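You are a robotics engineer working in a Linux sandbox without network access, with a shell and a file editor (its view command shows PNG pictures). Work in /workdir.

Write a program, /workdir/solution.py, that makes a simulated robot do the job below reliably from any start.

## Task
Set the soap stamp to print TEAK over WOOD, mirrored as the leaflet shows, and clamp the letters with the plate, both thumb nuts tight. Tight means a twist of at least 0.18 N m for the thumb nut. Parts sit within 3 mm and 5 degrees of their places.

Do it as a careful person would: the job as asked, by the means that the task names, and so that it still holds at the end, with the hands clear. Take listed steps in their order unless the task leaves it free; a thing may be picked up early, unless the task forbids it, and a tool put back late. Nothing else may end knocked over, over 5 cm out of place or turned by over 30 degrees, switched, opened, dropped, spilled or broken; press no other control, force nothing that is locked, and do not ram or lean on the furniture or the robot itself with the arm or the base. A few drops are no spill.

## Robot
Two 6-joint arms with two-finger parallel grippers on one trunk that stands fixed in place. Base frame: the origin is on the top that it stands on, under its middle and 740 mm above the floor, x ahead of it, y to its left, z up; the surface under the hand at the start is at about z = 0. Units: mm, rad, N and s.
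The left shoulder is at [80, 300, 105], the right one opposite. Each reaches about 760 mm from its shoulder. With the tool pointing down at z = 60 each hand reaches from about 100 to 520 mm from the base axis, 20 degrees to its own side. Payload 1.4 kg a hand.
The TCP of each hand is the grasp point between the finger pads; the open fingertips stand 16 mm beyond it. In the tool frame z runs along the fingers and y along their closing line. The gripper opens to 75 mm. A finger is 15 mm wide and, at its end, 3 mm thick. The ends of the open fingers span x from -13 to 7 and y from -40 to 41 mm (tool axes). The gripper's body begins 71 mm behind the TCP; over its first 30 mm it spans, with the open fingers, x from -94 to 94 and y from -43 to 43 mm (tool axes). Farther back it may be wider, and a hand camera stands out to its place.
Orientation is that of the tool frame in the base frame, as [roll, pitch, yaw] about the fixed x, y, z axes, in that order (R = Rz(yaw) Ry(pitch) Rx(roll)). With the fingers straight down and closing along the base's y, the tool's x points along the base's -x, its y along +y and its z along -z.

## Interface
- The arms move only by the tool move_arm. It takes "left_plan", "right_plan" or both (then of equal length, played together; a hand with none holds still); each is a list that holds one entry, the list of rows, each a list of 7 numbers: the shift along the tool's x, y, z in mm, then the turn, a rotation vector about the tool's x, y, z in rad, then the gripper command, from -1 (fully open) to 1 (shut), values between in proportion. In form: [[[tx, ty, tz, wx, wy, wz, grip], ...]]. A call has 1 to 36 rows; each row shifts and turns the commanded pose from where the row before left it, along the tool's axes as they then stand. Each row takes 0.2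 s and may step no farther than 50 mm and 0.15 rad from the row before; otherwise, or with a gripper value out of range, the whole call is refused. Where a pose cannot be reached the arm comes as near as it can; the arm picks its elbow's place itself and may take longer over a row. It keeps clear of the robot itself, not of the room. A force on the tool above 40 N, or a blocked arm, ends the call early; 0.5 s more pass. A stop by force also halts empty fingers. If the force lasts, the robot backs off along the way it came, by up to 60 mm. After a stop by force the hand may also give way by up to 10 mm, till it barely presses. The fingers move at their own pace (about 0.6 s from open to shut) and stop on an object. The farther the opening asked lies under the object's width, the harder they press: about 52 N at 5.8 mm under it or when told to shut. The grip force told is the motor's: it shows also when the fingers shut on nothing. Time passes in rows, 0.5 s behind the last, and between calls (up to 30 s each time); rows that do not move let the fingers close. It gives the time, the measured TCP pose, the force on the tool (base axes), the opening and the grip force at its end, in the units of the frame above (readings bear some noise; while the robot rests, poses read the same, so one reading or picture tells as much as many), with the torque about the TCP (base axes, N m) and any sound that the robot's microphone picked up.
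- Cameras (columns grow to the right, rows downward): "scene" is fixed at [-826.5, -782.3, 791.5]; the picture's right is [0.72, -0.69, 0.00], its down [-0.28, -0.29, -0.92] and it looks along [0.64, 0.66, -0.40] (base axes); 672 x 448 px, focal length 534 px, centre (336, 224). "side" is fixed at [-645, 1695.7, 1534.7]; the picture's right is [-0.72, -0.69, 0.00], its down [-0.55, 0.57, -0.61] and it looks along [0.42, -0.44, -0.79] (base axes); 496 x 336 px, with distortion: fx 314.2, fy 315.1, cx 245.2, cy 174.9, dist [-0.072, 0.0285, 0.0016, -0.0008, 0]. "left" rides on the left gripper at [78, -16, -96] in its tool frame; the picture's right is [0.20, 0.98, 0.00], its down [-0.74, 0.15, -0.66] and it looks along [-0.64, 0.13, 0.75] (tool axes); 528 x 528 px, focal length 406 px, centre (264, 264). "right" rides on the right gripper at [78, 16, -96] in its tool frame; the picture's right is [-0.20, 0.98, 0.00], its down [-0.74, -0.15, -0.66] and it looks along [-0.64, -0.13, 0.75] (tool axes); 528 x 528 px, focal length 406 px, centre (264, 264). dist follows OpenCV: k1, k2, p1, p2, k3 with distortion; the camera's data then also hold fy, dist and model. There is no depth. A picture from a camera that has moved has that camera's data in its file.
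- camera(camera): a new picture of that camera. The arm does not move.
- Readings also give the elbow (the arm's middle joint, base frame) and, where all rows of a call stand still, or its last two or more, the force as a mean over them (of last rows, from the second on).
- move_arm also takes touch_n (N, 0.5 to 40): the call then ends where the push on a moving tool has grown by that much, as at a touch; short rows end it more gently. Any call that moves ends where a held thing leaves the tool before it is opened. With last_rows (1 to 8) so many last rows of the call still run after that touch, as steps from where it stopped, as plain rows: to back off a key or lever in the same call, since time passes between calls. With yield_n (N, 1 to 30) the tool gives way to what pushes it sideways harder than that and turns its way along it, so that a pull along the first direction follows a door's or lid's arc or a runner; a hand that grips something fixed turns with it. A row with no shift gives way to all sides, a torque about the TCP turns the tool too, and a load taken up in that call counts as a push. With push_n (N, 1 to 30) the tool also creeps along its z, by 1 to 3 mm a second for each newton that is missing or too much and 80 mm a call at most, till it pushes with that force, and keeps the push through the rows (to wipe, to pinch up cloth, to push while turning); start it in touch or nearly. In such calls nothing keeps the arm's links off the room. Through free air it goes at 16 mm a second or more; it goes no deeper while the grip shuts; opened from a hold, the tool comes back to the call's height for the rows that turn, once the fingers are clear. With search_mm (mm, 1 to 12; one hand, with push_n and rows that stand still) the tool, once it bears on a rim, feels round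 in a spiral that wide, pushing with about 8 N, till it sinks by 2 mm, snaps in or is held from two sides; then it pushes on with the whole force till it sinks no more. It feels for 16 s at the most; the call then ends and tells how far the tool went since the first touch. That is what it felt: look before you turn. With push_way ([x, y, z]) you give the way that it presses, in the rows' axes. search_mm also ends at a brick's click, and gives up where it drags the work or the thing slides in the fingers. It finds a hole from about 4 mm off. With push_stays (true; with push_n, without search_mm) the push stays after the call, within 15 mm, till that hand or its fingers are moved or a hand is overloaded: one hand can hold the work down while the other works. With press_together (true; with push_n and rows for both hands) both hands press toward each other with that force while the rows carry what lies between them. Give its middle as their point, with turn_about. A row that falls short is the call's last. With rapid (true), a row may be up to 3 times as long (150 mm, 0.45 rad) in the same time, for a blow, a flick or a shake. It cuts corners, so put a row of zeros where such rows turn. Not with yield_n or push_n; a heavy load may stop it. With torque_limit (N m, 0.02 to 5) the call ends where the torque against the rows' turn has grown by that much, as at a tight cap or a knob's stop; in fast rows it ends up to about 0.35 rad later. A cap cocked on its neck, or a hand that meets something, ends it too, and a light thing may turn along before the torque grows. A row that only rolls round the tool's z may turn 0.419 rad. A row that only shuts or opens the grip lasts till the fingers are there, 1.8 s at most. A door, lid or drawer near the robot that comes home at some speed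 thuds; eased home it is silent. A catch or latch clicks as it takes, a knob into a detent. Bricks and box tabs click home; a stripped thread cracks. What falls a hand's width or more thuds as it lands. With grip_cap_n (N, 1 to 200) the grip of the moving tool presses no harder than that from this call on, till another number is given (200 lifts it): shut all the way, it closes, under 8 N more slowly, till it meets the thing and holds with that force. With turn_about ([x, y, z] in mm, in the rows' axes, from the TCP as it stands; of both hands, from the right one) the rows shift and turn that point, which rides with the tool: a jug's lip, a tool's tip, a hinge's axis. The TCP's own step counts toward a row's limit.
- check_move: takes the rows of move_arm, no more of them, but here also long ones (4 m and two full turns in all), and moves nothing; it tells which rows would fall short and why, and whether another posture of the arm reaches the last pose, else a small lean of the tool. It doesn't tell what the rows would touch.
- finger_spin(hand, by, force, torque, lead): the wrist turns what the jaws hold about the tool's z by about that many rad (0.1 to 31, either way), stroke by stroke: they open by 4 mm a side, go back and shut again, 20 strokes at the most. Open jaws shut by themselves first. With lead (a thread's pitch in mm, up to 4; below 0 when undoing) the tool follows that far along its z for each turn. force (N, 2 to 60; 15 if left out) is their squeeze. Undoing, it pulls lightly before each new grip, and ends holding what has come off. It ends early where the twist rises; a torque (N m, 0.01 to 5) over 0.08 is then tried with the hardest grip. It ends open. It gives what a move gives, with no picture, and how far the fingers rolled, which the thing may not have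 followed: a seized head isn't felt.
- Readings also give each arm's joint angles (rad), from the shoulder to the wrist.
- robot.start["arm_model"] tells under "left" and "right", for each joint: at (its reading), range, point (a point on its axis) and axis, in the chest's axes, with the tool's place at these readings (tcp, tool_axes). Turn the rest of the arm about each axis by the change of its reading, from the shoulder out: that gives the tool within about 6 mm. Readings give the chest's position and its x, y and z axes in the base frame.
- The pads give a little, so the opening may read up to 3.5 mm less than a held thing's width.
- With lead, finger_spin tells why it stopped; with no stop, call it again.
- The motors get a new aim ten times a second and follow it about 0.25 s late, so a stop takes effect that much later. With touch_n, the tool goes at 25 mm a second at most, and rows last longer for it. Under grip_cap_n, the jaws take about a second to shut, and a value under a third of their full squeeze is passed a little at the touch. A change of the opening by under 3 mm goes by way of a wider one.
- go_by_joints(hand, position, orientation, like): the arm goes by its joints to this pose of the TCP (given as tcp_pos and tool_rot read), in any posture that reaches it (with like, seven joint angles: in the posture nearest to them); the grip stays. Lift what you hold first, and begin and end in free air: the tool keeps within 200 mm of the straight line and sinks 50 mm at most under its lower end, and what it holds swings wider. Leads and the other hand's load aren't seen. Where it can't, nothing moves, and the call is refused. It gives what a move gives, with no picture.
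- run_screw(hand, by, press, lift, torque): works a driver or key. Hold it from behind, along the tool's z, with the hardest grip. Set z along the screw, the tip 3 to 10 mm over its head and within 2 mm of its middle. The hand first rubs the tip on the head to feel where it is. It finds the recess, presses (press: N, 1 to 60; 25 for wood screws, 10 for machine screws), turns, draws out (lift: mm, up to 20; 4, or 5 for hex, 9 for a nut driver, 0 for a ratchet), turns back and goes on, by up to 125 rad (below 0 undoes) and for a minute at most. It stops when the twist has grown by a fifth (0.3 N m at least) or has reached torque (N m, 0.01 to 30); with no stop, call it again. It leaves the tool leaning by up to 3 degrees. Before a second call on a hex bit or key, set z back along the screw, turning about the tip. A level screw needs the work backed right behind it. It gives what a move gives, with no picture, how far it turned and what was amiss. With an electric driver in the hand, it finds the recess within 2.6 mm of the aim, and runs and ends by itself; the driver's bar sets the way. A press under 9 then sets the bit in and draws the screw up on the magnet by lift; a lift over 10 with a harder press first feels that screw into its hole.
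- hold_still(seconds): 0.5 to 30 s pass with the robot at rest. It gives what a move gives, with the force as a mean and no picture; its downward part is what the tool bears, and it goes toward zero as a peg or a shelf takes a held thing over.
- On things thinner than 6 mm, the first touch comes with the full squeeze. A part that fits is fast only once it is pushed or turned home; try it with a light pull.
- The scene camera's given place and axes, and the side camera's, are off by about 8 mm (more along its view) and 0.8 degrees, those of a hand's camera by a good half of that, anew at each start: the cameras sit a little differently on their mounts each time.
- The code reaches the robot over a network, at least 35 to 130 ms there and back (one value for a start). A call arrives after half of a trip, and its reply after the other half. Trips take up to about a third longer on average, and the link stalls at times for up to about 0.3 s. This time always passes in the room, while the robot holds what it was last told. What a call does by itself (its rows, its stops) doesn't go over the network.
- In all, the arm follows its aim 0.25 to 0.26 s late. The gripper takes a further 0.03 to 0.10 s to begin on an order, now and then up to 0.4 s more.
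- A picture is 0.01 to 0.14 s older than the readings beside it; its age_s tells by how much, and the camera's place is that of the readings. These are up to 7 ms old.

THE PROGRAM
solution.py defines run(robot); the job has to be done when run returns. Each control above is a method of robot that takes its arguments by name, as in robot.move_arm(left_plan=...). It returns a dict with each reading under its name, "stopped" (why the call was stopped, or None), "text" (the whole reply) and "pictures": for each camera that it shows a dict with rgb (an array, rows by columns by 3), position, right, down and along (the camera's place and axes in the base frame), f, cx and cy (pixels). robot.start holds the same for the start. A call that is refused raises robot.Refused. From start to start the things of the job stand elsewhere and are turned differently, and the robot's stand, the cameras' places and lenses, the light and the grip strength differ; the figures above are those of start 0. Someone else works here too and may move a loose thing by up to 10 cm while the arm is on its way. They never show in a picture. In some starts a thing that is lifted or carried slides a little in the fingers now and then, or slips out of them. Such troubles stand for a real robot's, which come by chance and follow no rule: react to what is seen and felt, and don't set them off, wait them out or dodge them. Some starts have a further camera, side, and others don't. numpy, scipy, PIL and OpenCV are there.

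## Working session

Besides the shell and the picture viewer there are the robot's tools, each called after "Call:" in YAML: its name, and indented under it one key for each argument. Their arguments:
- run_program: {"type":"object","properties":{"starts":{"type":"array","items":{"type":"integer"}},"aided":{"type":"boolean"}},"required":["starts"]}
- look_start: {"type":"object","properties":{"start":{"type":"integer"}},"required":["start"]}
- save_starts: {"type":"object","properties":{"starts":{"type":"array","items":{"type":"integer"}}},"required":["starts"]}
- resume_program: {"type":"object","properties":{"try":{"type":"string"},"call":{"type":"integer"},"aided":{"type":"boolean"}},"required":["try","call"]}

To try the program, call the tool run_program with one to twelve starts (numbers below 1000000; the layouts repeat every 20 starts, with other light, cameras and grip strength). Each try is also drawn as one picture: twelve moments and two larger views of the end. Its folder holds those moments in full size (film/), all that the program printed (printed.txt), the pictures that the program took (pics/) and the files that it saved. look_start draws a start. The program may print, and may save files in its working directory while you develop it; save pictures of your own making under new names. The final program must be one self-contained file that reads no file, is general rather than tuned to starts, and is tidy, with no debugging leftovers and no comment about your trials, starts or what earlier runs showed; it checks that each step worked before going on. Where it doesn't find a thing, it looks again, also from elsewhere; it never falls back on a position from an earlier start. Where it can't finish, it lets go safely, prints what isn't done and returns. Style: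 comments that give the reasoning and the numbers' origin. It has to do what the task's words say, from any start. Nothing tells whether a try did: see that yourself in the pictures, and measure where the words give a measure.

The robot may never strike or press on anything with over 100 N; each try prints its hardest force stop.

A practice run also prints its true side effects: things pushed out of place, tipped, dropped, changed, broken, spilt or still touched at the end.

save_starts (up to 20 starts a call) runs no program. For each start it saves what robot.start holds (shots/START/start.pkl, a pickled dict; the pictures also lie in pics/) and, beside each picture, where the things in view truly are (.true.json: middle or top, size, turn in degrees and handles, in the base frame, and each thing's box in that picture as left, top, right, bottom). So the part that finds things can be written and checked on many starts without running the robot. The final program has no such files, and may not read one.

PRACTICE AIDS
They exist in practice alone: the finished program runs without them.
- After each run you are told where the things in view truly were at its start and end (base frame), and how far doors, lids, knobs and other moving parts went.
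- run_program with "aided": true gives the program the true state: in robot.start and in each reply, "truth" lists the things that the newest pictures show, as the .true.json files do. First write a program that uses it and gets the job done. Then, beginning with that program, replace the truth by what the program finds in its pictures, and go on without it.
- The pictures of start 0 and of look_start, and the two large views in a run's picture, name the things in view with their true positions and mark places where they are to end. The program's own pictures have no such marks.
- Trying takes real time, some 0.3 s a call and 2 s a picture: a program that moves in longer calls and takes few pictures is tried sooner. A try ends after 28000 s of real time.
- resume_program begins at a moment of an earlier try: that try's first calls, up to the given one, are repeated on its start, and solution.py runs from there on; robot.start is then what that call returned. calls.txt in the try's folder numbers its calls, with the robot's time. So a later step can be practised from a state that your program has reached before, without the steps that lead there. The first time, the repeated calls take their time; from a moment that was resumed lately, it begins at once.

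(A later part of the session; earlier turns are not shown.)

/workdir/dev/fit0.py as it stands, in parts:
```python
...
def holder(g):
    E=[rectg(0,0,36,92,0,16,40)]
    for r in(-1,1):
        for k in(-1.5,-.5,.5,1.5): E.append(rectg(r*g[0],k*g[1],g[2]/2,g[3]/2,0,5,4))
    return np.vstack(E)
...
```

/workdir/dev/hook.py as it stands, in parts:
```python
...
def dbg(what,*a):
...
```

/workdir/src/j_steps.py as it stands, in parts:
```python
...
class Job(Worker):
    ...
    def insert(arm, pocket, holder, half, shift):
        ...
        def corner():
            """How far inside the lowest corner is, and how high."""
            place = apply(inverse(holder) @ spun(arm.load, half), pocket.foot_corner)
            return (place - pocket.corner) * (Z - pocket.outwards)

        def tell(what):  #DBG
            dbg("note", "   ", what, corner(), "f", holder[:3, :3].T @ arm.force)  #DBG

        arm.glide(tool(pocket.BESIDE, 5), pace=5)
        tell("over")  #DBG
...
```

```bash
cd /workdir; ./build.sh final; awk 'length>120' solution.py; python3 /tmp/unused.py; grep -n "dbg\|DBG" solution.py; wc solution.py; cp solution.py /tmp/final_032.py; rm -rf /tmp/src_032; cp -r src /tmp/src_032; cat src/j_steps.py | grep -v '#DBG'
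```

```text
built 1.0 s
[]
undefined {'least_squares', 'contextlib', 'np', 'ConvexHull', 'collections', 'Rotation', 'cv2', 'itertools'}
  2498  16411 132574 solution.py
# ----------------------------------------------------------------------------------------------
# The steps of the leaflet
# ----------------------------------------------------------------------------------------------

class Pocket:
    """A letter's place in the holder. All its frames are given in the holder's frame.

    The arms come to rest up to 1.5 mm off, but a pocket leaves 0.4 mm on each side of a foot. So
    a block goes in leaning: its lowest corner is put well inside the pocket, and slid into the
    pocket's corner. It leans away from the letters that are set, and by no more than lets the
    foot go all the way down.
    """

    LEAN = 7.5 * DEG
    # Places of the lowest corner count inwards from the pocket's corner. The next letter stands
    # 3.5 mm off, and the holder's top goes on for 8.6 mm beside the row.
    INSIDE, BESIDE = np.array([3, 3.8, 0]), np.array([0, -4.5, 0])
    # Each try takes the pocket to lie a little elsewhere, as the same error would stop it again.
    SHIFTS = np.array([(0, 0, 0), (1.5, 1.5, 0), (3.5, 3.5, 0), (-2, -2, 0), (3, 0, 0), (0, 3, 0), (0, 0, 0)])

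    def __init__(self, letter, x, y):
        self.letter, self.seat = letter, pose((x, y, -POCKET_DEPTH))
        self.outwards = np.array([-1, np.sign(y), 0])
        self.corner = np.array([x, y, 0]) + self.outwards * np.r_[POCKET_SIZE, 0] / 2
        self.foot_corner = self.outwards * (BODY, FOOT, 0) / 2
        self.halves = [0, np.pi] if letter == "O" else [0]
        self.block = None       # what was left here

    def leaning(self, inside, height, lean=LEAN):
        """A block's frame with its lowest corner so far inside the pocket's corner, at that height."""
        return (pose(self.corner - inside * self.outwards + height * Z, turn(lean * np.cross(Z, self.outwards)))
                @ pose(-self.foot_corner))

    def verdict(self, shot, holder):
        """1 if the picture has the letter where it belongs, -1 if it hasn't, 0 if it can't tell.

        Seen from over 24 degrees aside, a block that has not sunk in shows its letter 3 mm off.
        There a letter matches by 0.4 at most, and in its right place mostly by 0.6 or more. At
        such a slant a letter with fewer strokes may match better by 0.2.
        """
        frame = shot.seen_from_here(holder @ self.seat)
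        scores = read_letter(shot, frame, shot.open_view())
        steepness = unit(inverse(frame)[:3, 3] - BODY_TOP * Z)[2]
        if not scores.any() or not np.cos(56 * DEG) < steepness < np.cos(24 * DEG):
            return 0
        score = scores[LETTERS.index(self.letter), 0]
        return -1 if score < max(0.45, scores.max() - 0.22) else int(score > max(0.6, scores.max() - 0.1))


class Guesses:
    """How far a part must lie from where it was seen to belong (x, y, yaw), learnt from each try."""

    def __init__(self, *spreads):
        draws = np.random.default_rng(0).normal(size=(3000, 3)) * 1.8
        self.offsets, self.odds = draws * spreads, np.exp(-np.sqrt(1 + (draws ** 2).sum(1)) * 1.5)

    def learn(self, offset, play, passed):
        near = np.exp(-0.5 * (((self.offsets - offset) / play) ** 2).sum(1))
        self.odds *= 0.02 + near if passed else 1 - 0.85 * near

    @property
    def best(self):
        return self.offsets[self.odds.argmax()]


class Job(Worker):
    """Each step takes the goal of its part first, and raises Setback unless it has checked its work."""

    def __init__(self, robot):
        super().__init__(robot)
        self.pockets = [Pocket(*slot) for slot in SLOTS]

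    def see_holder(self, arm, shot):
        """The holder's frame as this picture has it, with the arm's present error in it; or None."""
        covering = [(shot.seen_from_here(thing.frame), thing.shape) for thing in self.bench.things]
        covering += [(shot.hand @ inverse(arm.grip), arm.held.shape)] if arm.held else []
        guess = shot.seen_from_here(self.bench.holder)
        trust = weights(2, 2, 2, 0.012, 0.012, 0.012)
        fit = fit_shape(shot, HOLDER, guess, trust, 14, shot.open_view(covering), restarts=6)
        return shot.camera @ fit.frame if fit.share > 0.55 and fit.matched > 24 else None

    def hover(self, arm, goal):
        """Brings the part over its goal. Returns which of the goal's frames, and the holder as seen from there."""
        choice = goal.costs(arm, self.bench.obstacles(), arm.grip[None])[1][0]
        self.go(arm, goal.ways[-1](goal.frames[choice] @ arm.grip))
        shot = arm.shoot()
        self.check_hold(arm, shot, strictly=True)
        if arm.slid:
            raise Setback("it has slid too far in the fingers")
        holder = self.see_holder(arm, shot)
        return choice, self.bench.holder if holder is None else holder

    def leave_in_place(self, arm, opening, frame):
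        thing = arm.held
        arm.relax()
        self.let_go(arm, opening)
        thing.frame, thing.in_place = self.bench.holder @ frame, True
        return thing

    def views_of_holder(self, point, first=None):
        """Pictures of a place on the holder from unlike poses, each with the holder's frame in it."""
        poses = []
        for arm in [first] * (first is not None) + [None] * 4:
            arm = arm or self.face(apply(self.bench.holder, point), poses, (32, 46))
            if arm is not None:
                shot = arm.shoot()
                holder = self.see_holder(arm, shot)
                if holder is not None:
                    yield shot, holder

    # The letters

    def letter_goal(self, pocket):
        holder = self.bench.holder
        # The block comes down beside its pocket, on the side where no letter stands yet.
        frame = holder @ pocket.leaning(0, -5)
        ways = [lambda tools: holder @ pocket.seat @ inverse(frame) @ tools,
                *(moved_by(holder[:3, :3] @ (4 * Z - place * pocket.outwards))
                  for place in (pocket.INSIDE, pocket.BESIDE)),
                moved_by(15 * Z - 5 * holder[:3, 0])]
        return Goal([spun(frame, half) for half in pocket.halves], ways, BODY, BODY + 7, 26 * DEG)

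    def set_letters(self):
        for _ in range(4 * len(self.pockets)):
            empty = [pocket for pocket in self.pockets if pocket.block is None]
            if empty:
                self.persist(self.set_letter, self.letter_goal(empty[0]), empty[0])
            elif wrong := self.misplaced(self.pockets, 2):
                self.trouble = Setback("a letter has not stayed in its pocket")
                # A block can't lean in between two others, so the later ones come out too.
                for pocket in self.pockets[self.pockets.index(wrong[0]):][::-1]:
                    self.persist(self.take_out, self.letter_goal(pocket), pocket)
            else:
                return
        raise Failure("the letters do not stay in their pockets")

    def set_letter(self, goal, pocket):
        """Fills a pocket, unless earlier ones had to be emptied to clear the holder."""
        arm = None
        if pocket.block is None:
            so_far = self.pockets[:self.pockets.index(pocket) + 1]
            if self.trouble:
                self.clear_holder(goal, so_far)
            if any(earlier.block is None for earlier in so_far[:-1]):
                return
            arm = self.fetch(BLOCK, goal, pocket.letter)
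            for shift in pocket.SHIFTS:
                choice, holder = self.hover(arm, goal)
                if self.insert(arm, pocket, holder, pocket.halves[choice], shift):
                    break
                arm.lift(12)
            else:
                raise Setback("it does not go into its pocket")
            pocket.block = self.leave_in_place(arm, goal.opening, pocket.seat)
            arm.lift(30)
        if self.misplaced([pocket], 1, arm):
            self.take_out(goal, pocket)
            raise Setback("it does not stand right in its pocket")

    @staticmethod
    def insert(arm, pocket, holder, half, shift):
        """Feels the block's foot into its pocket. Returns whether it has sunk in."""

        def tool(inside, height, lean=pocket.LEAN):
            """The block is straightened only as far as the wrist gets."""
            tools = np.array([spun(holder @ pocket.leaning(inside, height, more), half) @ arm.grip
                              for more in np.linspace(lean, pocket.LEAN, 6)])
            return tools[np.argmax(arm.margin(tools) > 0.005)]

        def corner():
            """How far inside the lowest corner is, and how high."""
            place = apply(inverse(holder) @ spun(arm.load, half), pocket.foot_corner)
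            return (place - pocket.corner) * (Z - pocket.outwards)


        arm.glide(tool(pocket.BESIDE, 5), pace=5)
        for depth in np.arange(1, -15, -2.5):
            top = corner()[2]
            if top > 9:
                raise Setback("something is in its way")
            arm.glide(tool(pocket.BESIDE, depth), pace=2.5, pressing=True)
            # In free air too a joint may stick for a step, but there the force reads under 1.5 N.
            if top - corner()[2] < 1 and (arm.force[2] > 2 or corner()[2] - depth > 4.5):
                break
        # Pressed so, the top reads 1.5 mm low. The rest is mostly the picture's error along its line of sight.
        top, sight = corner()[2], apply(inverse(holder) @ arm.tool, inverse(arm.hand)[:3, 3]) - pocket.corner
        holder = holder @ pose(top * Z + 0.7 * (top + 1.5) * (sight / sight[2] - Z) - shift * pocket.outwards)
        # The sole meets the pocket's far rims when its corner is 2 mm deep. In free air the arm trails by 2 mm at most.
        arm.glide(tool(corner(), 3.5), tool(pocket.INSIDE, 3.5), pace=3, pressing=True)
        arm.glide(tool(pocket.INSIDE, -4.6), pace=2.5, pressing=True)
        level = corner()[2]
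        for beyond in (3.5, 5.5):
            # Pressed hard while it slides, the block would turn in the fingers, or stick short of the corner.
            arm.glide(tool(pocket.INSIDE / 2, level - 0.2), tool(-beyond, level - 1.2), pace=1.5, pressing=True)
            if arm.force[2] > 1:
                level += min(0.4 * arm.force[2], 1.5)       # the arm gives by 0.6 mm for each newton
                arm.glide(tool(-beyond, level - 1.2), pace=1, pressing=True)
            arm.glide(tool(0.5 - beyond, level - 4), tool(2.5 - beyond, -POCKET_DEPTH - 4, pocket.LEAN / 3),
                      pace=1.5, pressing=True)
            # Pressed on the floor the corner reads 7 to 9 mm deep, and held up by a rim 4 mm at most.
            if corner()[2] < -9.8:      # it has met neither, so the top was not where it was felt
                return False
            if corner()[2] < -5.3:
                # Left leaning it could jam. The pocket's middle is 0.4 mm inside, and the arm trails.
                arm.glide(tool(corner() + 0.8, corner()[2] - 2.5, 0), pace=1.5, pressing=True)
                return True
            arm.glide(tool(pocket.INSIDE / 2, level + 0.5), pace=2, pressing=True)
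        return False

    def misplaced(self, pockets, enough, arm=None):
        """The pockets against whose letter two more pictures speak than for it; enough more for it settle it too."""
        tally = dict.fromkeys(pockets, 0)
        for pocket in pockets:
            views = self.views_of_holder(apply(pocket.seat, BODY_TOP * Z), arm)
            while -2 < tally[pocket] < enough and (view := next(views, None)):
                for other in pockets:
                    tally[other] += other.verdict(*view) if tally[other] < enough else 0
        return [pocket for pocket in pockets if tally[pocket] <= -2]

    def cluttered(self):
        """Whether two pictures of four show brass over the pockets that is no part of a set letter.

        The letters' edges leave 10 mm2 at most; a block that is mostly hidden by them shows 30 or more.
        """
        space, verdicts = prism_corners(rectangle(0, 0, 6 * PITCH, PLATE_SIZE[1] + 6), 0, LETTER_TOP), []
        for shot, holder in self.views_of_holder(np.zeros(3)):
            self.bench.take_in(shot, shot.open_view())
            frame = shot.seen_from_here(holder)
            view = shot.open_view([(frame @ pocket.seat, BLOCK) for pocket in self.pockets if pocket.block])
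            view &= shot.open_view([(shot.seen_from_here(thing.frame), BLOCK) for thing in self.bench.loose(BLOCK)
                                    if not self.bench.over_holder(thing.middle)], 13)
            brass = np.uint8(evidence_of(shot, "brass", view) > 0.5) & shot.paint(shot.blank(), frame, [space])
            pixels = cv2.morphologyEx(brass, cv2.MORPH_OPEN, np.ones((3, 3), np.uint8)).sum()
            verdicts.append(pixels * (frame[2, 3] / shot.focal) ** 2 > 20)
            if verdicts.count(True) == 2 or verdicts.count(False) == 3:
                break
        return verdicts.count(True) == 2

    def clear_holder(self, goal, pockets):
        """Sets aside any block that has fallen on the holder while these pockets were being filled.

        Among the letters it may not be made out, or leave no room for the fingers. Then the pockets are
        emptied, from the one that it was meant for backwards; twice over, as it may be in the way of that.
        """
        for pocket in pockets[::-1] * 2:
            for _ in range(3):
                fallen = self.fallen_on_holder(BLOCK)
                if fallen is None:
                    break
                with contextlib.suppress(Setback):
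                    self.take(fallen, self.plan_for(fallen, goal))
                for arm in self.arms:
                    self.empty(arm, goal)
            if not self.cluttered():
                break
            for thing in self.bench.loose(BLOCK):
                if self.bench.over_holder(thing.middle):
                    self.bench.things.remove(thing)
            if pocket.block is None:
                pocket.block = Thing(BLOCK, self.bench.holder @ pocket.seat, in_place=True)
                self.bench.things.append(pocket.block)
            self.take_out(self.letter_goal(pocket), pocket)
            self.bench.search_anew(self.bench.holder[:3, 3])
        self.trouble = None

    def take_out(self, goal, pocket):
        """Sets aside what was left in a pocket, to be read anew. Among the others it can't be made
        out, so it is taken where it was left, at a height between the pocket's floor and its rim."""
        block, pocket.block = pocket.block, None
        if block is None:
            return
        block.frame, block.bad_grips = shifted(block.frame, POCKET_DEPTH / 2 * Z), []
        for _ in range(3):
            if block in self.bench.things:
                with contextlib.suppress(Setback):
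                    plan = self.plan_for(block, goal)
                    plan.arm.set_opening(plan.approach.opening)
                    self.go(plan.arm, drawn_back(block.frame @ plan.grip @ plan.approach.skew))
                    self.grasp(block, plan)
        if block in self.bench.things:      # it has fallen over
            self.bench.things.remove(block)
            self.bench.search_anew(block.middle)
        block.in_place = False
        block.votes *= 0.9 * SURE / max(block.lead, SURE)
        for arm in self.arms:
            self.empty(arm, goal)

    # The plate

    def plate_goal(self):
        # The fingertips stand 2.5 mm under the plate, and so meet the holder first.
        return Goal([spun(shifted(self.bench.holder, 5 * Z), half) for half in (0, np.pi)], [moved_by(35 * Z)],
                    PLATE_SIZE[1], PLATE_SIZE[1] + 8, 20 * DEG)

    def set_plate(self, goal):
        plate = self.seek(PLATE)
        plan = self.plan_for(plate, goal)
        arm, grip = plan.arm, plan.grip
        # The plate will hide the holder. So the hand first looks at it from where it is to come back to.
        half = (0, np.pi)[arm.margin(np.array(goal.frames) @ grip).argmax()]
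        joints = arm.joints_for(spun(self.bench.holder, half) @ grip)
        self.go(arm, arm.tool_at(arm.raised(joints, arm.outline(), 90)[-1]))
        arm.set_opening(FULL_OPENING)
        holder = self.see_holder(arm, arm.shoot())
        holder = spun(self.bench.holder if holder is None else holder, half)
        self.take(plate, plan)
        self.go(arm, shifted(holder, 36 * Z) @ arm.grip)
        self.feel_down(arm, lying_flat(*holder[:3, 3], yaw_of(holder)))
        self.leave_in_place(arm, goal.opening, pose(PLATE_SEAT * Z))
        arm.lift(40)
        for shot, holder in self.views_of_holder(np.zeros(3), arm):
            seat = shot.seen_from_here(shifted(holder, PLATE_SEAT * Z))
            view = shot.open_view([(shot.seen_from_here(thing.frame), BLOCK) for thing in self.bench.all(BLOCK)])
            fit = fit_shape(shot, PLATE, seat, weights(1, 1, 4, 0.03, 0.03, 0.01), 8, view, restarts=4)
            # Caught on a stud or on the letters, an end of it would be 14 mm higher.
            if fit.share > 0.55 and np.abs(apply(inverse(seat) @ fit.frame, PLATE.corners) - PLATE.corners).max() < 6:
                return
        plate.in_place = False
        raise Setback("it does not lie flat on the letters' feet")

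    def feel_down(self, arm, holder):
        """Lowers the plate over the letters and then the studs, by steps of 3 mm: about 6 N at most.

        Where it doesn't sink, it is lifted a little and tried at the likeliest place that is left.
        """
        guesses, passed, offset = Guesses(0.8, 0.8, 0.25 * DEG), False, np.zeros(3)
        over_letters, over_studs = np.array([1.2, 0.65, 0.8 * DEG]), np.array([0.55, 0.55, 0.35 * DEG])

        def measure():
            there = inverse(holder) @ arm.load
            return np.r_[there[:2, 3], yaw_of(there)], there[2, 3] + abs(there[2, 0]) * STUD_X

        def tool(offset, height):
            return holder @ lying_flat(*offset[:2], height, offset[2]) @ arm.grip

        self.check_hold(arm, arm.shoot(), strictly=True)
        arm.glide(tool(offset, 29.5), pace=3)
        for _ in range(60):
            _, before = measure()
            arm.glide(tool(offset, apply(inverse(holder), arm.load[:3, 3])[2] - 3), pace=2, pressing=True)
            if before < STUD_TOP + 3:       # where only one end bears, the plate tips in the fingers
                self.measure_hold(arm, arm.shoot())
            at, height = measure()
            if height < 8:
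                arm.glide(tool(at, 2), pace=2, pressing=True)
                return
            if not passed and height < 21:
                passed = True
                guesses.learn(at, over_letters, True)
                offset = guesses.best
            if before - height < 1.2:
                guesses.learn(at, over_studs if passed else over_letters, False)
                offset = guesses.best
                arm.glide(tool(at, height + 1.8), tool(offset, height + 1.8), tool(offset, height + 0.8),
                          pace=2, pressing=True)
        arm.glide(tool(at, 36), pace=3)
        raise Setback("it does not go down over the letters and studs")

    # The thumb nuts

    def nut_goal(self, side):
        top = self.bench.holder @ pose((side * STUD_X, 0, STUD_TOP))

        def dislike(arm, tools):
            """A stroke has to be a flat long, with 5 degrees to spare, and long ones are fewer.
            Only from beyond the holder's end does the camera see that end past the plate."""
            back, forth = turning_range(arm, tools, top[:3, 3])
            flats = (forth - back - 4.9 * DEG) // FLAT
            from_beyond = side * tools[:, :3, 0] @ top[:3, 0]
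            return np.where(flats > 0, 3 / np.maximum(flats, 1), np.inf) + 0.7 * (1 - from_beyond)

        return Goal([spun(top, flat * FLAT) for flat in range(12)], [moved_by(22 * Z)], NUT_WIDTH, NUT_OPENING,
                    4 * DEG, dislike)

    def set_nut(self, goal, side):
        arm = self.fetch(NUT, goal)
        for spread in (0.6, 0.9, 1.3):
            choice, holder = self.hover(arm, goal)
            top = lying_flat(*apply(holder, (side * STUD_X, 0, STUD_TOP)), yaw_of(goal.frames[choice]))
            if self.find_stud(arm, top, Guesses(spread, spread, 0)):
                break
            arm.lift(10)
        else:
            raise Setback("it does not find the stud")
        turned = self.wind(arm, NUT_TURNS * 1.5)
        # Tight over 2.5 mm too early, it is cocked on the thread; never tight, it has not taken hold.
        if not NUT_TURNS - 5 * np.pi < turned < NUT_TURNS * 1.5:
            self.wind(arm, -min(turned, NUT_TURNS) - np.pi)
            arm.lift(12)
            raise Setback("it does not run down the thread")
        self.leave_in_place(arm, NUT_OPENING, pose((side * STUD_X, 0, PLATE_SEAT + PLATE_SIZE[2])))

    @staticmethod
    def find_stud(arm, top, guesses):
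        """Taps the nut on the stud's end till it sinks on, which is by 2 mm. Dragged, it would turn in the fingers."""

        def tap(offset, depth):
            here = apply(inverse(top), arm.load[:3, 3])
            clear = max(here[2], depth + 6)
            arm.glide(*[top @ pose(point) @ arm.grip for point in ((*here[:2], clear), (*offset, clear))], pace=3)
            arm.glide(top @ pose((*offset, depth)) @ arm.grip, pace=2, pressing=True)
            return apply(inverse(top), arm.load[:3, 3])

        # Well off the middle the collar surely lands on the stud, which tells the height of its end.
        touches = [tap((4.5, 0), -4.5)[2]]
        for _ in range(22):
            at = tap(guesses.best[:2], max(touches[-3:]) - 3.6)
            if at[2] < np.median(touches[-3:]) - 1.25:
                return True
            touches.append(at[2])
            guesses.learn(np.r_[at[:2], 0], np.array([0.5, 0.5, 1]), False)
        return False

    def wind(self, arm, angle):
        """Turns the nut stroke by stroke, by that angle (clockwise) or till it is tight. Returns how far."""
        axis, start, sense = arm.load[:3, 3], arm.tool, np.sign(angle)

        def tool(spin, sink=0.0):
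            return shifted(turn_about(axis, -sense * spin * Z) @ start, -sink * Z)

        def stroke(end, pressed, **options):
            sink = sense * min(turned, NUT_TURNS) * THREAD / (2 * np.pi) + pressed
            spins = np.linspace(at, end, 2 + int(abs(end - at) / 0.1))[1:]
            return arm.glide(*[tool(spin, sink) for spin in spins], **options)

        # A stroke is so many flats long, so that the fingers meet two flats again, and keeps off the wrist's limits.
        back, forth = sorted(sense * end for end in turning_range(arm, start, axis))
        length = FLAT * max((forth - back) // FLAT, 1)
        last = max((back + forth + length) / 2, 0)
        first = last - length
        at, turned, played_out = 0.0, 0.0, False
        for _ in range(130):
            # The wrist may come to rest some degrees short, so a stroke is over once it is played to its end.
            if played_out or at > last - 0.05:
                arm.set_opening(NUT_OPENING)
                stroke(first, 0, pace=42, torque_limit=2)
                arm.set_opening(0)
                at = first
                if not arm.closed_on(NUT_WIDTH):
                    arm.held = None
                    self.let_go(arm, NUT_OPENING)
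                    self.bench.search_anew(axis)
                    raise Setback("the nut has fallen off the stud")
            # Till the thread has taken hold, the nut is pressed down. The hand stops a quarter of a
            # second late, so the last turn is made slowly.
            slow = sense > 0 and turned > NUT_TURNS - 0.9
            end = last if slow or sense < 0 else min(last, at + NUT_TURNS - 0.6 - turned)
            stopped = stroke(end, 2 * (sense > 0 and turned < 5), pace=18 if slow else 42, pressing=True,
                             torque_limit=TIGHT if sense > 0 else 1.5)
            tight = stopped and sense > 0 and self.stands_twist(arm)
            now = min(np.linspace(at, end, 300), key=lambda spin: norm(difference(tool(spin), arm.tool)[3:]))
            at, turned, played_out = now, turned + now - at, end == last and not stopped
            if tight or turned > abs(angle):
                return turned
        raise Failure("a thumb nut does not turn")

    @staticmethod
    def stands_twist(arm):
        """Whether the nut holds the wrist back by 2 degrees, which takes 0.24 N m. A free one trails by under 1."""
        arm.aim = arm.reading       # after a stop on the torque, that is the command
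        arm.send([[0, 0, 0, 0, 0, DEG, arm.order]] * 4 + [[0] * 6 + [arm.order]] * 2, pressing=True)
        return difference(arm.reading, arm.aim)[5] > 2 * DEG

    # The whole

    def work(self):
        self.survey()
        self.set_letters()
        self.persist(self.set_plate, self.plate_goal())
        for side in (-1, 1):
            self.persist(self.set_nut, self.nut_goal(side), side)

    def undone(self):
        in_place = [thing.shape for thing in self.bench.things if thing.in_place]
        return ([f"letter {pocket.letter}" for pocket in self.pockets if pocket.block is None]
                + ["plate"] * (PLATE not in in_place) + ["thumb nut"] * (2 - in_place.count(NUT)))


def run(robot):
    job = Job(robot)
    try:
        job.work()
    except (Failure, Setback) as trouble:
        print(f"Not done: {', '.join(job.undone())}. The first of these failed, as {trouble}.")
    job.withdraw()
```

```bash
cd /workdir; python3 - <<'EOF'
import re
s=open('src/j_steps.py').read()
a='''        def tell(what):  #DBG
            dbg("note", "   ", what, corner(), "f", holder[:3, :3].T @ arm.force)  #DBG

'''
assert a in s
s=s.replace(a,a[:-1]+'        #DBG\n')
open('src/j_steps.py','w').write(s)
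EOF
./build.sh final; python3 - <<'EOF'
import re
s=open('/workdir/solution.py').read()
for m in re.finditer(r'\n\n\n+[ ]+\S',s): print('double blank at',s[:m.start()].count('\n'))
for m in re.finditer(r'\n\n\n\n+',s): print('triple blank at',s[:m.start()].count('\n'))
EOF
cp solution.py /tmp/final_032.py; rm -rf /tmp/src_032; cp -r src /tmp/src_032; md5sum solution.py
```

```text
built 0.9 s
7e875d066350a1a885979d65a41f2688  solution.py
```

Call:
run_program:
  starts: [300,301,302,303,304,305,306,307,308,309,310,311]

```text
start 300: the program ran to its end; ended at 1283 s after 559 calls; force stops 0; side effects: none; picture: runs/032_start300/film.png
truly, at the start (base frame, mm): letter t block middle [346.0, -278.0, 26.0], turned 33.0 degrees; letter e block middle [165.0, 0.0, 9.0], turned -94.0 degrees; letter a block middle [421.0, -383.0, 26.0], turned -78.0 degrees; letter k block middle [336.0, -57.0, 26.0], turned -48.0 degrees; letter w block middle [264.0, 120.0, 26.0], turned 81.0 degrees; letter o block middle [235.0, -161.0, 26.0], turned 84.0 degrees; letter o block middle [452.0, 311.0, 26.0], turned 144.0 degrees; letter d block middle [307.0, -222.0, 26.0], turned 122.0 degrees; keeper plate middle [282.0, -30.0, 22.0], turned -90.0 degrees; thumb nut middle [345.0, 149.0, 17.0], turned -12.0 degrees; thumb nut middle [291.0, -264.0, 17.0], turned -5.0 degrees; letter n block middle [452.0, -305.0, 26.0], turned -90.0 degrees; letter i block middle [387.0, 245.0, 26.0], turned 90.0 degrees; letter l block middle [452.0, 190.0, 26.0], turned -90.0 degrees; type holder middle [397.0, -30.0, 24.0], turned -90.0 degrees; stamp board middle [367.0, -30.0, 10.0], turned -90.0 degrees
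truly, at the end (base frame, mm): letter t block middle [414.0, -57.0, 34.0], turned -92.0 degrees; letter e block middle [414.0, -40.0, 34.0], turned -91.0 degrees; letter a block middle [414.0, -22.0, 34.0], turned -91.0 degrees; letter k block middle [414.0, -4.0, 34.0], turned -91.0 degrees; letter w block middle [379.0, -57.0, 34.0], turned -91.0 degrees; letter o block middle [380.0, -40.0, 34.0], turned 89.0 degrees; letter o block middle [380.0, -21.0, 34.0], turned 89.0 degrees; letter d block middle [380.0, -3.0, 34.0], turned -92.0 degrees; keeper plate middle [397.0, -30.0, 27.0], turned -91.0 degrees; thumb nut middle [398.0, 44.0, 38.0], turned -60.0 degrees; thumb nut middle [396.0, -104.0, 38.0], turned 148.0 degrees; letter i block middle [387.0, 245.0, 26.0], turned 90.0 degrees; letter n block middle [452.0, -305.0, 26.0], turned -90.0 degrees; letter l block middle [452.0, 190.0, 26.0], turned -90.0 degrees; slat middle [147.0, -815.0, 9.0], turned -92.0 degrees; stamp board middle [367.0, -30.0, 10.0], turned -90.0 degrees

start 301: the program ran to its end; ended at 1210 s after 575 calls; force stops 0; side effects: none; picture: runs/032_start301/film.png
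truly, at the start (base frame, mm): letter t block middle [356.0, -193.0, 26.0], turned 103.0 degrees; letter e block middle [295.0, 322.0, 26.0], turned -4.0 degrees; letter a block middle [263.0, -164.0, 26.0], turned -3.0 degrees; letter k block middle [465.0, 237.0, 26.0], turned 164.0 degrees; letter w block middle [258.0, 265.0, 26.0], turned -19.0 degrees; letter o block middle [611.0, -193.0, 17.0], turned 101.0 degrees; letter o block middle [247.0, 190.0, 26.0], turned -82.0 degrees; letter d block middle [511.0, -143.0, 26.0], turned 102.0 degrees; keeper plate middle [282.0, 70.0, 22.0], turned -90.0 degrees; thumb nut middle [344.0, 302.0, 17.0], turned -29.0 degrees; thumb nut middle [426.0, -294.0, 17.0], turned 138.0 degrees; letter i block middle [387.0, 345.0, 26.0], turned 90.0 degrees; letter l block middle [452.0, 290.0, 26.0], turned -90.0 degrees; letter n block middle [452.0, -205.0, 26.0], turned -90.0 degrees; type holder middle [397.0, 70.0, 24.0], turned -90.0 degrees; stamp board middle [367.0, 70.0, 10.0], turned -90.0 degrees
truly, at the end (base frame, mm): letter t block middle [414.0, 43.0, 34.0], turned -91.0 degrees; letter e block middle [414.0, 61.0, 34.0], turned -91.0 degrees; letter a block middle [414.0, 78.0, 34.0], turned -90.0 degrees; letter k block middle [414.0, 97.0, 34.0], turned -91.0 degrees; letter w block middle [380.0, 43.0, 34.0], turned -91.0 degrees; letter o block middle [380.0, 79.0, 34.0], turned 89.0 degrees; letter o block middle [380.0, 61.0, 34.0], turned -91.0 degrees; letter d block middle [381.0, 97.0, 34.0], turned -91.0 degrees; keeper plate middle [396.0, 71.0, 27.0], turned -91.0 degrees; thumb nut middle [398.0, 144.0, 38.0], turned 148.0 degrees; thumb nut middle [396.0, -4.0, 38.0], turned -63.0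 degrees; letter i block middle [387.0, 345.0, 26.0], turned 90.0 degrees; letter l block middle [452.0, 290.0, 26.0], turned -90.0 degrees; slat middle [147.0, -715.0, 9.0], turned -92.0 degrees; stamp board middle [367.0, 70.0, 10.0], turned -90.0 degrees; type holder middle [397.0, 70.0, 24.0], turned -91.0 degrees

start 302: the program ran to its end; ended at 1193 s after 550 calls; force stops 0; side effects: none; picture: runs/032_start302/film.png
truly, at the start (base frame, mm): letter t block middle [461.0, -146.0, 26.0], turned 44.0 degrees; letter e block middle [558.0, 252.0, 8.0], turned -179.0 degrees; letter a block middle [410.0, -375.0, 26.0], turned -125.0 degrees; letter k block middle [498.0, 174.0, 26.0], turned 134.0 degrees; letter w block middle [494.0, 114.0, 26.0], turned 174.0 degrees; letter o block middle [280.0, -339.0, 26.0], turned 86.0 degrees; letter o block middle [202.0, -52.0, 17.0], turned -130.0 degrees; letter d block middle [185.0, -133.0, 17.0], turned 130.0 degrees; keeper plate middle [282.0, -80.0, 22.0], turned -90.0 degrees; thumb nut middle [457.0, 292.0, 17.0], turned 3.0 degrees; thumb nut middle [322.0, -388.0, 17.0], turned 45.0 degrees; letter n block middle [452.0, -355.0, 26.0], turned -90.0 degrees; letter i block middle [387.0, 195.0, 26.0], turned 90.0 degrees; letter l block middle [452.0, 140.0, 26.0], turned -90.0 degrees; type holder middle [397.0, -80.0, 24.0], turned -90.0 degrees; stamp board middle [367.0, -80.0, 10.0], turned -90.0 degrees
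truly, at the end (base frame, mm): letter t block middle [413.0, -107.0, 34.0], turned -90.0 degrees; letter e block middle [413.0, -89.0, 34.0], turned -90.0 degrees; letter a block middle [413.0, -71.0, 34.0], turned -91.0 degrees; letter k block middle [414.0, -53.0, 34.0], turned -91.0 degrees; letter w block middle [379.0, -107.0, 34.0], turned -90.0 degrees; letter o block middle [380.0, -89.0, 34.0], turned 90.0 degrees; letter o block middle [380.0, -71.0, 34.0], turned -90.0 degrees; letter d block middle [380.0, -53.0, 34.0], turned -90.0 degrees; keeper plate middle [396.0, -79.0, 27.0], turned -90.0 degrees; thumb nut middle [396.0, -154.0, 38.0], turned 175.0 degrees; thumb nut middle [397.0, -6.0, 38.0], turned -92.0 degrees; letter n block middle [452.0, -355.0, 26.0], turned -90.0 degrees; letter i block middle [387.0, 195.0, 26.0], turned 90.0 degrees; letter l block middle [452.0, 140.0, 26.0], turned -90.0 degrees; stamp board middle [367.0, -80.0, 10.0], turned -90.0 degrees; type holder middle [397.0, -80.0, 24.0], turned -90.0 degrees

start 303: the program ran to its end; ended at 1282 s after 577 calls; force stops 0; side effects: none; picture: runs/032_start303/film.png
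truly, at the start (base frame, mm): letter t block middle [347.0, -255.0, 26.0], turned 160.0 degrees; letter e block middle [205.0, 91.0, 17.0], turned -33.0 degrees; letter a block middle [502.0, 5.0, 26.0], turned -171.0 degrees; letter k block middle [343.0, 227.0, 26.0], turned -103.0 degrees; letter w block middle [462.0, 327.0, 26.0], turned -147.0 degrees; letter o block middle [230.0, -214.0, 26.0], turned -59.0 degrees; letter o block middle [181.0, 47.0, 9.0], turned -100.0 degrees; letter d block middle [291.0, -313.0, 26.0], turned -126.0 degrees; keeper plate middle [282.0, -30.0, 22.0], turned -90.0 degrees; thumb nut middle [205.0, -155.0, 10.0], turned 39.0 degrees; thumb nut middle [149.0, -99.0, 8.0], turned -89.0 degrees; letter n block middle [452.0, -305.0, 26.0], turned -90.0 degrees; letter i block middle [387.0, 245.0, 26.0], turned 90.0 degrees; letter l block middle [452.0, 190.0, 26.0], turned -90.0 degrees; type holder middle [397.0, -30.0, 24.0], turned -90.0 degrees; stamp board middle [367.0, -30.0, 10.0], turned -90.0 degrees
truly, at the end (base frame, mm): letter t block middle [414.0, -57.0, 34.0], turned -90.0 degrees; letter e block middle [414.0, -40.0, 34.0], turned -90.0 degrees; letter a block middle [414.0, -21.0, 34.0], turned -90.0 degrees; letter k block middle [414.0, -4.0, 34.0], turned -90.0 degrees; letter w block middle [380.0, -57.0, 34.0], turned -90.0 degrees; letter o block middle [380.0, -40.0, 34.0], turned -90.0 degrees; letter o block middle [380.0, -22.0, 34.0], turned 89.0 degrees; letter d block middle [380.0, -4.0, 34.0], turned -91.0 degrees; keeper plate middle [398.0, -30.0, 27.0], turned -90.0 degrees; thumb nut middle [397.0, 43.0, 38.0], turned 1.0 degrees; thumb nut middle [397.0, -105.0, 38.0], turned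 -2.0 degrees; letter i block middle [387.0, 245.0, 26.0], turned 90.0 degrees; letter n block middle [452.0, -305.0, 26.0], turned -90.0 degrees; letter l block middle [452.0, 190.0, 26.0], turned -90.0 degrees; stamp board middle [367.0, -30.0, 10.0], turned -90.0 degrees

start 304: the program ran to its end; ended at 1568 s after 783 calls; force stops 0; side effects: none; picture: runs/032_start304/film.png
truly, at the start (base frame, mm): letter t block middle [289.0, -167.0, 26.0], turned 76.0 degrees; letter e block middle [225.0, 29.0, 26.0], turned -62.0 degrees; letter a block middle [363.0, -283.0, 26.0], turned -49.0 degrees; letter k block middle [347.0, 290.0, 26.0], turned -56.0 degrees; letter w block middle [477.0, 425.0, 26.0], turned -52.0 degrees; letter o block middle [459.0, 29.0, 26.0], turned -93.0 degrees; letter o block middle [493.0, -13.0, 26.0], turned 37.0 degrees; letter d block middle [413.0, -227.0, 26.0], turned -170.0 degrees; keeper plate middle [282.0, 70.0, 22.0], turned -90.0 degrees; thumb nut middle [294.0, 287.0, 17.0], turned 36.0 degrees; thumb nut middle [470.0, 162.0, 17.0], turned -9.0 degrees; letter i block middle [387.0, 345.0, 26.0], turned 90.0 degrees; letter l block middle [452.0, 290.0, 26.0], turned -90.0 degrees; letter n block middle [452.0, -205.0, 26.0], turned -90.0 degrees; type holder middle [397.0, 70.0, 24.0], turned -90.0 degrees; stamp board middle [367.0, 70.0, 10.0], turned -90.0 degrees
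truly, at the end (base frame, mm): letter t block middle [414.0, 43.0, 34.0], turned -91.0 degrees; letter e block middle [414.0, 61.0, 34.0], turned -91.0 degrees; letter a block middle [414.0, 78.0, 34.0], turned -90.0 degrees; letter k block middle [414.0, 96.0, 34.0], turned -91.0 degrees; letter w block middle [380.0, 42.0, 34.0], turned -90.0 degrees; letter o block middle [380.0, 60.0, 34.0], turned -91.0 degrees; letter o block middle [380.0, 79.0, 34.0], turned 89.0 degrees; letter d block middle [380.0, 96.0, 34.0], turned -91.0 degrees; keeper plate middle [396.0, 70.0, 27.0], turned -91.0 degrees; thumb nut middle [397.0, -5.0, 38.0], turned 58.0 degrees; thumb nut middle [398.0, 143.0, 38.0], turned 180.0 degrees; letter i block middle [387.0, 345.0, 26.0], turned 90.0 degrees; letter l block middle [452.0, 290.0, 26.0], turned -90.0 degrees; slat middle [147.0, -715.0, 9.0], turned -92.0 degrees; stamp board middle [367.0, 70.0, 10.0], turned -90.0 degrees; type holder middle [397.0, 69.0, 24.0], turned -91.0 degrees

start 305: the program ran to its end; ended at 998 s after 450 calls; force stops 0; side effects: none; picture: runs/032_start305/film.png
truly, at the start (base frame, mm): letter t block middle [252.0, -217.0, 26.0], turned 147.0 degrees; letter e block middle [199.0, 218.0, 26.0], turned -5.0 degrees; letter a block middle [460.0, -260.0, 26.0], turned 25.0 degrees; letter k block middle [448.0, 45.0, 26.0], turned -60.0 degrees; letter w block middle [311.0, 286.0, 26.0], turned 45.0 degrees; letter o block middle [369.0, -251.0, 26.0], turned 122.0 degrees; letter o block middle [175.0, 51.0, 26.0], turned -61.0 degrees; letter d block middle [319.0, -356.0, 26.0], turned 161.0 degrees; keeper plate middle [232.0, -30.0, 22.0], turned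 -90.0 degrees; thumb nut middle [172.0, -96.0, 17.0], turned 96.0 degrees; thumb nut middle [422.0, -21.0, 17.0], turned 123.0 degrees; letter n block middle [402.0, -305.0, 26.0], turned -90.0 degrees; letter i block middle [337.0, 245.0, 26.0], turned 90.0 degrees; letter l block middle [402.0, 190.0, 26.0], turned -90.0 degrees; type holder middle [347.0, -30.0, 24.0], turned -90.0 degrees; stamp board middle [317.0, -30.0, 10.0], turned -90.0 degrees
truly, at the end (base frame, mm): letter t block middle [365.0, -56.0, 34.0], turned -91.0 degrees; letter e block middle [365.0, -38.0, 34.0], turned -91.0 degrees; letter a block middle [365.0, -20.0, 34.0], turned -91.0 degrees; letter k block middle [365.0, -2.0, 34.0], turned -91.0 degrees; letter w block middle [331.0, -56.0, 34.0], turned -91.0 degrees; letter o block middle [331.0, -38.0, 34.0], turned 88.0 degrees; letter o block middle [331.0, -20.0, 34.0], turned -90.0 degrees; letter d block middle [332.0, -2.0, 34.0], turned -92.0 degrees; keeper plate middle [348.0, -29.0, 27.0], turned -91.0 degrees; thumb nut middle [347.0, -103.0, 38.0], turned 117.0 degrees; thumb nut middle [350.0, 45.0, 38.0], turned 85.0 degrees; letter i block middle [338.0, 247.0, 26.0], turned 90.0 degrees; letter n block middle [403.0, -304.0, 26.0], turned -90.0 degrees; letter l block middle [403.0, 192.0, 26.0], turned -90.0 degrees; stamp board middle [318.0, -28.0, 10.0], turned -90.0 degrees; type holder middle [348.0, -29.0, 24.0], turned -91.0 degrees

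start 306: the program ran to its end; ended at 1063 s after 480 calls; force stops 0; side effects: none; picture: runs/032_start306/film.png
truly, at the start (base frame, mm): letter t block middle [474.0, -37.0, 26.0], turned -168.0 degrees; letter e block middle [248.0, 202.0, 26.0], turned 8.0 degrees; letter a block middle [460.0, 133.0, 26.0], turned 12.0 degrees; letter k block middle [226.0, 141.0, 26.0], turned 20.0 degrees; letter w block middle [156.0, -80.0, 17.0], turned 175.0 degrees; letter o block middle [495.0, -301.0, 26.0], turned 160.0 degrees; letter o block middle [273.0, 93.0, 26.0], turned 49.0 degrees; letter d block middle [477.0, -133.0, 26.0], turned 126.0 degrees; keeper plate middle [282.0, -30.0, 22.0], turned -90.0 degrees; thumb nut middle [504.0, 319.0, 17.0], turned 63.0 degrees; thumb nut middle [285.0, -178.0, 17.0], turned -41.0 degrees; letter n block middle [452.0, -305.0, 26.0], turned -90.0 degrees; letter i block middle [387.0, 245.0, 26.0], turned 90.0 degrees; letter l block middle [452.0, 190.0, 26.0], turned -90.0 degrees; type holder middle [397.0, -30.0, 24.0], turned -90.0 degrees; stamp board middle [367.0, -30.0, 10.0], turned -90.0 degrees
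truly, at the end (base frame, mm): letter t block middle [414.0, -57.0, 34.0], turned -91.0 degrees; letter e block middle [414.0, -39.0, 34.0], turned -91.0 degrees; letter a block middle [414.0, -21.0, 34.0], turned -91.0 degrees; letter k block middle [414.0, -3.0, 34.0], turned -91.0 degrees; letter w block middle [380.0, -56.0, 34.0], turned -91.0 degrees; letter o block middle [380.0, -20.0, 34.0], turned -91.0 degrees; letter o block middle [380.0, -38.0, 34.0], turned 88.0 degrees; letter d block middle [380.0, -2.0, 34.0], turned -91.0 degrees; keeper plate middle [396.0, -29.0, 27.0], turned -91.0 degrees; thumb nut middle [398.0, 44.0, 38.0], turned 175.0 degrees; thumb nut middle [396.0, -104.0, 38.0], turned 59.0 degrees; letter i block middle [387.0, 245.0, 26.0], turned 90.0 degrees; letter n block middle [452.0, -305.0, 26.0], turned -90.0 degrees; letter l block middle [452.0, 190.0, 26.0], turned -90.0 degrees; stamp board middle [367.0, -30.0, 10.0], turned -90.0 degrees; slat middle [147.0, -815.0, 9.0], turned -92.0 degrees

start 307: the program ran to its end; ended at 970 s after 416 calls; force stops 0; side effects: none; picture: runs/032_start307/film.png
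truly, at the start (base frame, mm): letter t block middle [373.0, -207.0, 26.0], turned 142.0 degrees; letter e block middle [439.0, 183.0, 26.0], turned 99.0 degrees; letter a block middle [414.0, -137.0, 26.0], turned -109.0 degrees; letter k block middle [448.0, -10.0, 26.0], turned -155.0 degrees; letter w block middle [294.0, 282.0, 26.0], turned 153.0 degrees; letter o block middle [273.0, -261.0, 26.0], turned -71.0 degrees; letter o block middle [286.0, 134.0, 26.0], turned -162.0 degrees; letter d block middle [363.0, -348.0, 26.0], turned 5.0 degrees; keeper plate middle [232.0, 20.0, 22.0], turned -90.0 degrees; thumb nut middle [216.0, 237.0, 17.0], turned -59.0 degrees; thumb nut middle [312.0, -341.0, 17.0], turned 53.0 degrees; letter n block middle [402.0, -255.0, 26.0], turned -90.0 degrees; letter l block middle [402.0, 240.0, 26.0], turned -90.0 degrees; letter i block middle [337.0, 295.0, 26.0], turned 90.0 degrees; type holder middle [347.0, 20.0, 24.0], turned -90.0 degrees; stamp board middle [317.0, 20.0, 10.0], turned -90.0 degrees
truly, at the end (base frame, mm): letter t block middle [363.0, -7.0, 34.0], turned -91.0 degrees; letter e block middle [363.0, 11.0, 34.0], turned -91.0 degrees; letter a block middle [364.0, 29.0, 34.0], turned -91.0 degrees; letter k block middle [364.0, 47.0, 34.0], turned -91.0 degrees; letter w block middle [329.0, -7.0, 34.0], turned -91.0 degrees; letter o block middle [330.0, 29.0, 34.0], turned -91.0 degrees; letter o block middle [330.0, 12.0, 34.0], turned 89.0 degrees; letter d block middle [330.0, 47.0, 34.0], turned -91.0 degrees; keeper plate middle [347.0, 20.0, 27.0], turned -90.0 degrees; thumb nut middle [348.0, 94.0, 38.0], turned 89.0 degrees; thumb nut middle [346.0, -54.0, 38.0], turned 56.0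 degrees; letter i block middle [337.0, 295.0, 26.0], turned 90.0 degrees; letter n block middle [402.0, -255.0, 26.0], turned -90.0 degrees; letter l block middle [402.0, 240.0, 26.0], turned -90.0 degrees; stamp board middle [317.0, 20.0, 10.0], turned -90.0 degrees; type holder middle [347.0, 20.0, 24.0], turned -91.0 degrees

start 308: the program ran to its end; ended at 1376 s after 613 calls; force stops 0; side effects: none; picture: runs/032_start308/film.png
truly, at the start (base frame, mm): letter t block middle [171.0, -108.0, 17.0], turned 163.0 degrees; letter e block middle [485.0, 149.0, 26.0], turned -131.0 degrees; letter a block middle [338.0, -277.0, 26.0], turned 50.0 degrees; letter k block middle [459.0, -34.0, 26.0], turned -125.0 degrees; letter w block middle [654.0, 206.0, 17.0], turned 108.0 degrees; letter o block middle [338.0, -345.0, 26.0], turned 124.0 degrees; letter o block middle [265.0, 100.0, 26.0], turned 167.0 degrees; letter d block middle [356.0, -195.0, 26.0], turned 81.0 degrees; keeper plate middle [282.0, -30.0, 22.0], turned -90.0 degrees; thumb nut middle [435.0, 284.0, 17.0], turned 142.0 degrees; thumb nut middle [206.0, -169.0, 11.0], turned 112.0 degrees; letter n block middle [452.0, -305.0, 26.0], turned -90.0 degrees; letter i block middle [387.0, 245.0, 26.0], turned 90.0 degrees; letter l block middle [452.0, 190.0, 26.0], turned -90.0 degrees; type holder middle [397.0, -30.0, 24.0], turned -90.0 degrees; stamp board middle [367.0, -30.0, 10.0], turned -90.0 degrees
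truly, at the end (base frame, mm): letter t block middle [414.0, -57.0, 34.0], turned -92.0 degrees; letter e block middle [414.0, -39.0, 34.0], turned -90.0 degrees; letter a block middle [414.0, -21.0, 34.0], turned -91.0 degrees; letter k block middle [415.0, -3.0, 34.0], turned -91.0 degrees; letter w block middle [380.0, -56.0, 34.0], turned -90.0 degrees; letter o block middle [381.0, -39.0, 34.0], turned -91.0 degrees; letter o block middle [381.0, -20.0, 34.0], turned -92.0 degrees; letter d block middle [381.0, -2.0, 34.0], turned -91.0 degrees; keeper plate middle [397.0, -29.0, 27.0], turned -90.0 degrees; thumb nut middle [398.0, 45.0, 38.0], turned 56.0 degrees; thumb nut middle [397.0, -103.0, 38.0], turned -91.0 degrees; letter i block middle [387.0, 245.0, 26.0], turned 90.0 degrees; letter n block middle [452.0, -305.0, 26.0], turned -90.0 degrees; letter l block middle [452.0, 190.0, 26.0], turned -90.0 degrees; slat middle [147.0, -815.0, 9.0], turned -92.0 degrees; short divider middle [212.0, -330.0, -270.0], turned -90.0 degrees

start 309: the program ran to its end; ended at 1386 s after 595 calls; force stops 0; side effects: none; picture: runs/032_start309/film.png
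truly, at the start (base frame, mm): letter t block middle [170.0, -246.0, 26.0], turned 60.0 degrees; letter e block middle [101.0, -53.0, 17.0], turned 120.0 degrees; letter a block middle [173.0, -121.0, 26.0], turned 17.0 degrees; letter k block middle [174.0, 148.0, 26.0], turned 103.0 degrees; letter w block middle [298.0, 203.0, 26.0], turned -178.0 degrees; letter o block middle [244.0, -248.0, 26.0], turned -110.0 degrees; letter o block middle [532.0, 221.0, 17.0], turned 154.0 degrees; letter d block middle [418.0, -45.0, 26.0], turned 57.0 degrees; keeper plate middle [232.0, -30.0, 22.0], turned -90.0 degrees; thumb nut middle [407.0, 112.0, 17.0], turned -115.0 degrees; thumb nut middle [256.0, -329.0, 17.0], turned 63.0 degrees; letter n block middle [402.0, -305.0, 26.0], turned -90.0 degrees; letter i block middle [337.0, 245.0, 26.0], turned 90.0 degrees; letter l block middle [402.0, 190.0, 26.0], turned -90.0 degrees; type holder middle [347.0, -30.0, 24.0], turned -90.0 degrees; stamp board middle [317.0, -30.0, 10.0], turned -90.0 degrees
truly, at the end (base frame, mm): letter t block middle [364.0, -57.0, 34.0], turned -91.0 degrees; letter e block middle [364.0, -40.0, 34.0], turned -90.0 degrees; letter a block middle [364.0, -22.0, 34.0], turned -90.0 degrees; letter k block middle [364.0, -4.0, 34.0], turned -90.0 degrees; letter w block middle [330.0, -57.0, 34.0], turned -90.0 degrees; letter o block middle [330.0, -40.0, 34.0], turned -90.0 degrees; letter o block middle [330.0, -22.0, 34.0], turned -90.0 degrees; letter d block middle [330.0, -4.0, 34.0], turned -90.0 degrees; keeper plate middle [346.0, -31.0, 27.0], turned -90.0 degrees; thumb nut middle [347.0, 44.0, 38.0], turned 57.0 degrees; thumb nut middle [346.0, -104.0, 38.0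], turned -153.0 degrees; letter i block middle [337.0, 245.0, 26.0], turned 90.0 degrees; letter n block middle [402.0, -305.0, 26.0], turned -90.0 degrees; letter l block middle [402.0, 190.0, 26.0], turned -90.0 degrees; stamp board middle [317.0, -30.0, 10.0], turned -90.0 degrees; type holder middle [347.0, -30.0, 24.0], turned -90.0 degrees

start 310: the program ran to its end; ended at 1572 s after 718 calls; force stops 0; side effects: none; picture: runs/032_start310/film.png
truly, at the start (base frame, mm): letter t block middle [364.0, -248.0, 26.0], turned 38.0 degrees; letter e block middle [249.0, -175.0, 17.0], turned 15.0 degrees; letter a block middle [450.0, -266.0, 26.0], turned -59.0 degrees; letter k block middle [190.0, 63.0, 26.0], turned -107.0 degrees; letter w block middle [202.0, 124.0, 26.0], turned -106.0 degrees; letter o block middle [555.0, -310.0, 26.0], turned -96.0 degrees; letter o block middle [405.0, 219.0, 17.0], turned -89.0 degrees; letter d block middle [476.0, 13.0, 26.0], turned 80.0 degrees; keeper plate middle [362.0, -175.0, 22.0], turned -45.0 degrees; thumb nut middle [222.0, -55.0, 17.0], turned 159.0 degrees; thumb nut middle [405.0, -308.0, 17.0], turned -33.0 degrees; stamp board middle [422.0, -115.0, 10.0], turned -45.0 degrees; letter l block middle [327.0, 100.0, 26.0], turned -45.0 degrees; type holder middle [443.0, -94.0, 24.0], turned -45.0 degrees; letter i block middle [242.0, 93.0, 26.0], turned 135.0 degrees; letter n block middle [677.0, -250.0, 26.0], turned -45.0 degrees
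truly, at the end (base frame, mm): letter t block middle [474.0, -102.0, 34.0], turned -46.0 degrees; letter e block middle [462.0, -89.0, 34.0], turned -46.0 degrees; letter a block middle [449.0, -76.0, 34.0], turned -46.0 degrees; letter k block middle [437.0, -63.0, 34.0], turned -46.0 degrees; letter w block middle [450.0, -126.0, 34.0], turned -46.0 degrees; letter o block middle [425.0, -100.0, 34.0], turned -46.0 degrees; letter o block middle [438.0, -113.0, 34.0], turned 134.0 degrees; letter d block middle [412.0, -87.0, 34.0], turned -46.0 degrees; keeper plate middle [443.0, -95.0, 27.0], turned 134.0 degrees; thumb nut middle [392.0, -41.0, 38.0], turned 58.0 degrees; thumb nut middle [495.0, -147.0, 38.0], turned -77.0 degrees; letter i block middle [242.0, 93.0, 26.0], turned 135.0 degrees; door lever middle [114.0, 766.0, 281.0], turned to -0.0 degrees (shut 0.0, open 40.0); letter l block middle [327.0, 100.0, 26.0], turned -45.0 degrees; stamp board middle [422.0, -115.0, 10.0], turned -45.0 degrees; type holder middle [443.0, -94.0, 24.0], turned -46.0 degrees
truly, parts that move: door lever turns from 0 (shut) to 40 (open) degrees: -0 at the start, -0 to -0 on the way, -0 at the end

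start 311: the program ran to its end; ended at 1189 s after 567 calls; force stops 0; side effects: none; picture: runs/032_start311/film.png
truly, at the start (base frame, mm): letter t block middle [395.0, -146.0, 26.0], turned 157.0 degrees; letter e block middle [310.0, -50.0, 26.0], turned 63.0 degrees; letter a block middle [369.0, -298.0, 26.0], turned 135.0 degrees; letter k block middle [506.0, 0.0, 26.0], turned -94.0 degrees; letter w block middle [322.0, 314.0, 26.0], turned -139.0 degrees; letter o block middle [436.0, -152.0, 26.0], turned 135.0 degrees; letter o block middle [633.0, 323.0, 17.0], turned -61.0 degrees; letter d block middle [307.0, -145.0, 26.0], turned -99.0 degrees; keeper plate middle [282.0, 70.0, 22.0], turned -90.0 degrees; thumb nut middle [457.0, 361.0, 17.0], turned -161.0 degrees; thumb nut middle [319.0, 198.0, 17.0], turned 160.0 degrees; letter i block middle [387.0, 345.0, 26.0], turned 90.0 degrees; letter l block middle [452.0, 290.0, 26.0], turned -90.0 degrees; letter n block middle [452.0, -205.0, 26.0], turned -90.0 degrees; type holder middle [397.0, 70.0, 24.0], turned -90.0 degrees; stamp board middle [367.0, 70.0, 10.0], turned -90.0 degrees
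truly, at the end (base frame, mm): letter t block middle [414.0, 43.0, 34.0], turned -91.0 degrees; letter e block middle [414.0, 61.0, 34.0], turned -91.0 degrees; letter a block middle [414.0, 79.0, 34.0], turned -91.0 degrees; letter k block middle [415.0, 97.0, 34.0], turned -91.0 degrees; letter w block middle [380.0, 43.0, 34.0], turned -91.0 degrees; letter o block middle [380.0, 61.0, 34.0], turned -92.0 degrees; letter o block middle [380.0, 79.0, 34.0], turned -91.0 degrees; letter d block middle [380.0, 97.0, 34.0], turned -91.0 degrees; keeper plate middle [398.0, 69.0, 27.0], turned -91.0 degrees; thumb nut middle [396.0, -4.0, 38.0], turned -149.0 degrees; thumb nut middle [398.0, 144.0, 38.0], turned -30.0 degrees; letter i block middle [387.0, 345.0, 26.0], turned 90.0 degrees; letter l block middle [452.0, 290.0, 26.0], turned -90.0 degrees; slat middle [147.0, -715.0, 9.0], turned -92.0 degrees; letter n block middle [452.0, -205.0, 26.0], turned -90.0 degrees; stamp board middle [367.0, 70.0, 10.0], turned -90.0 degrees
```

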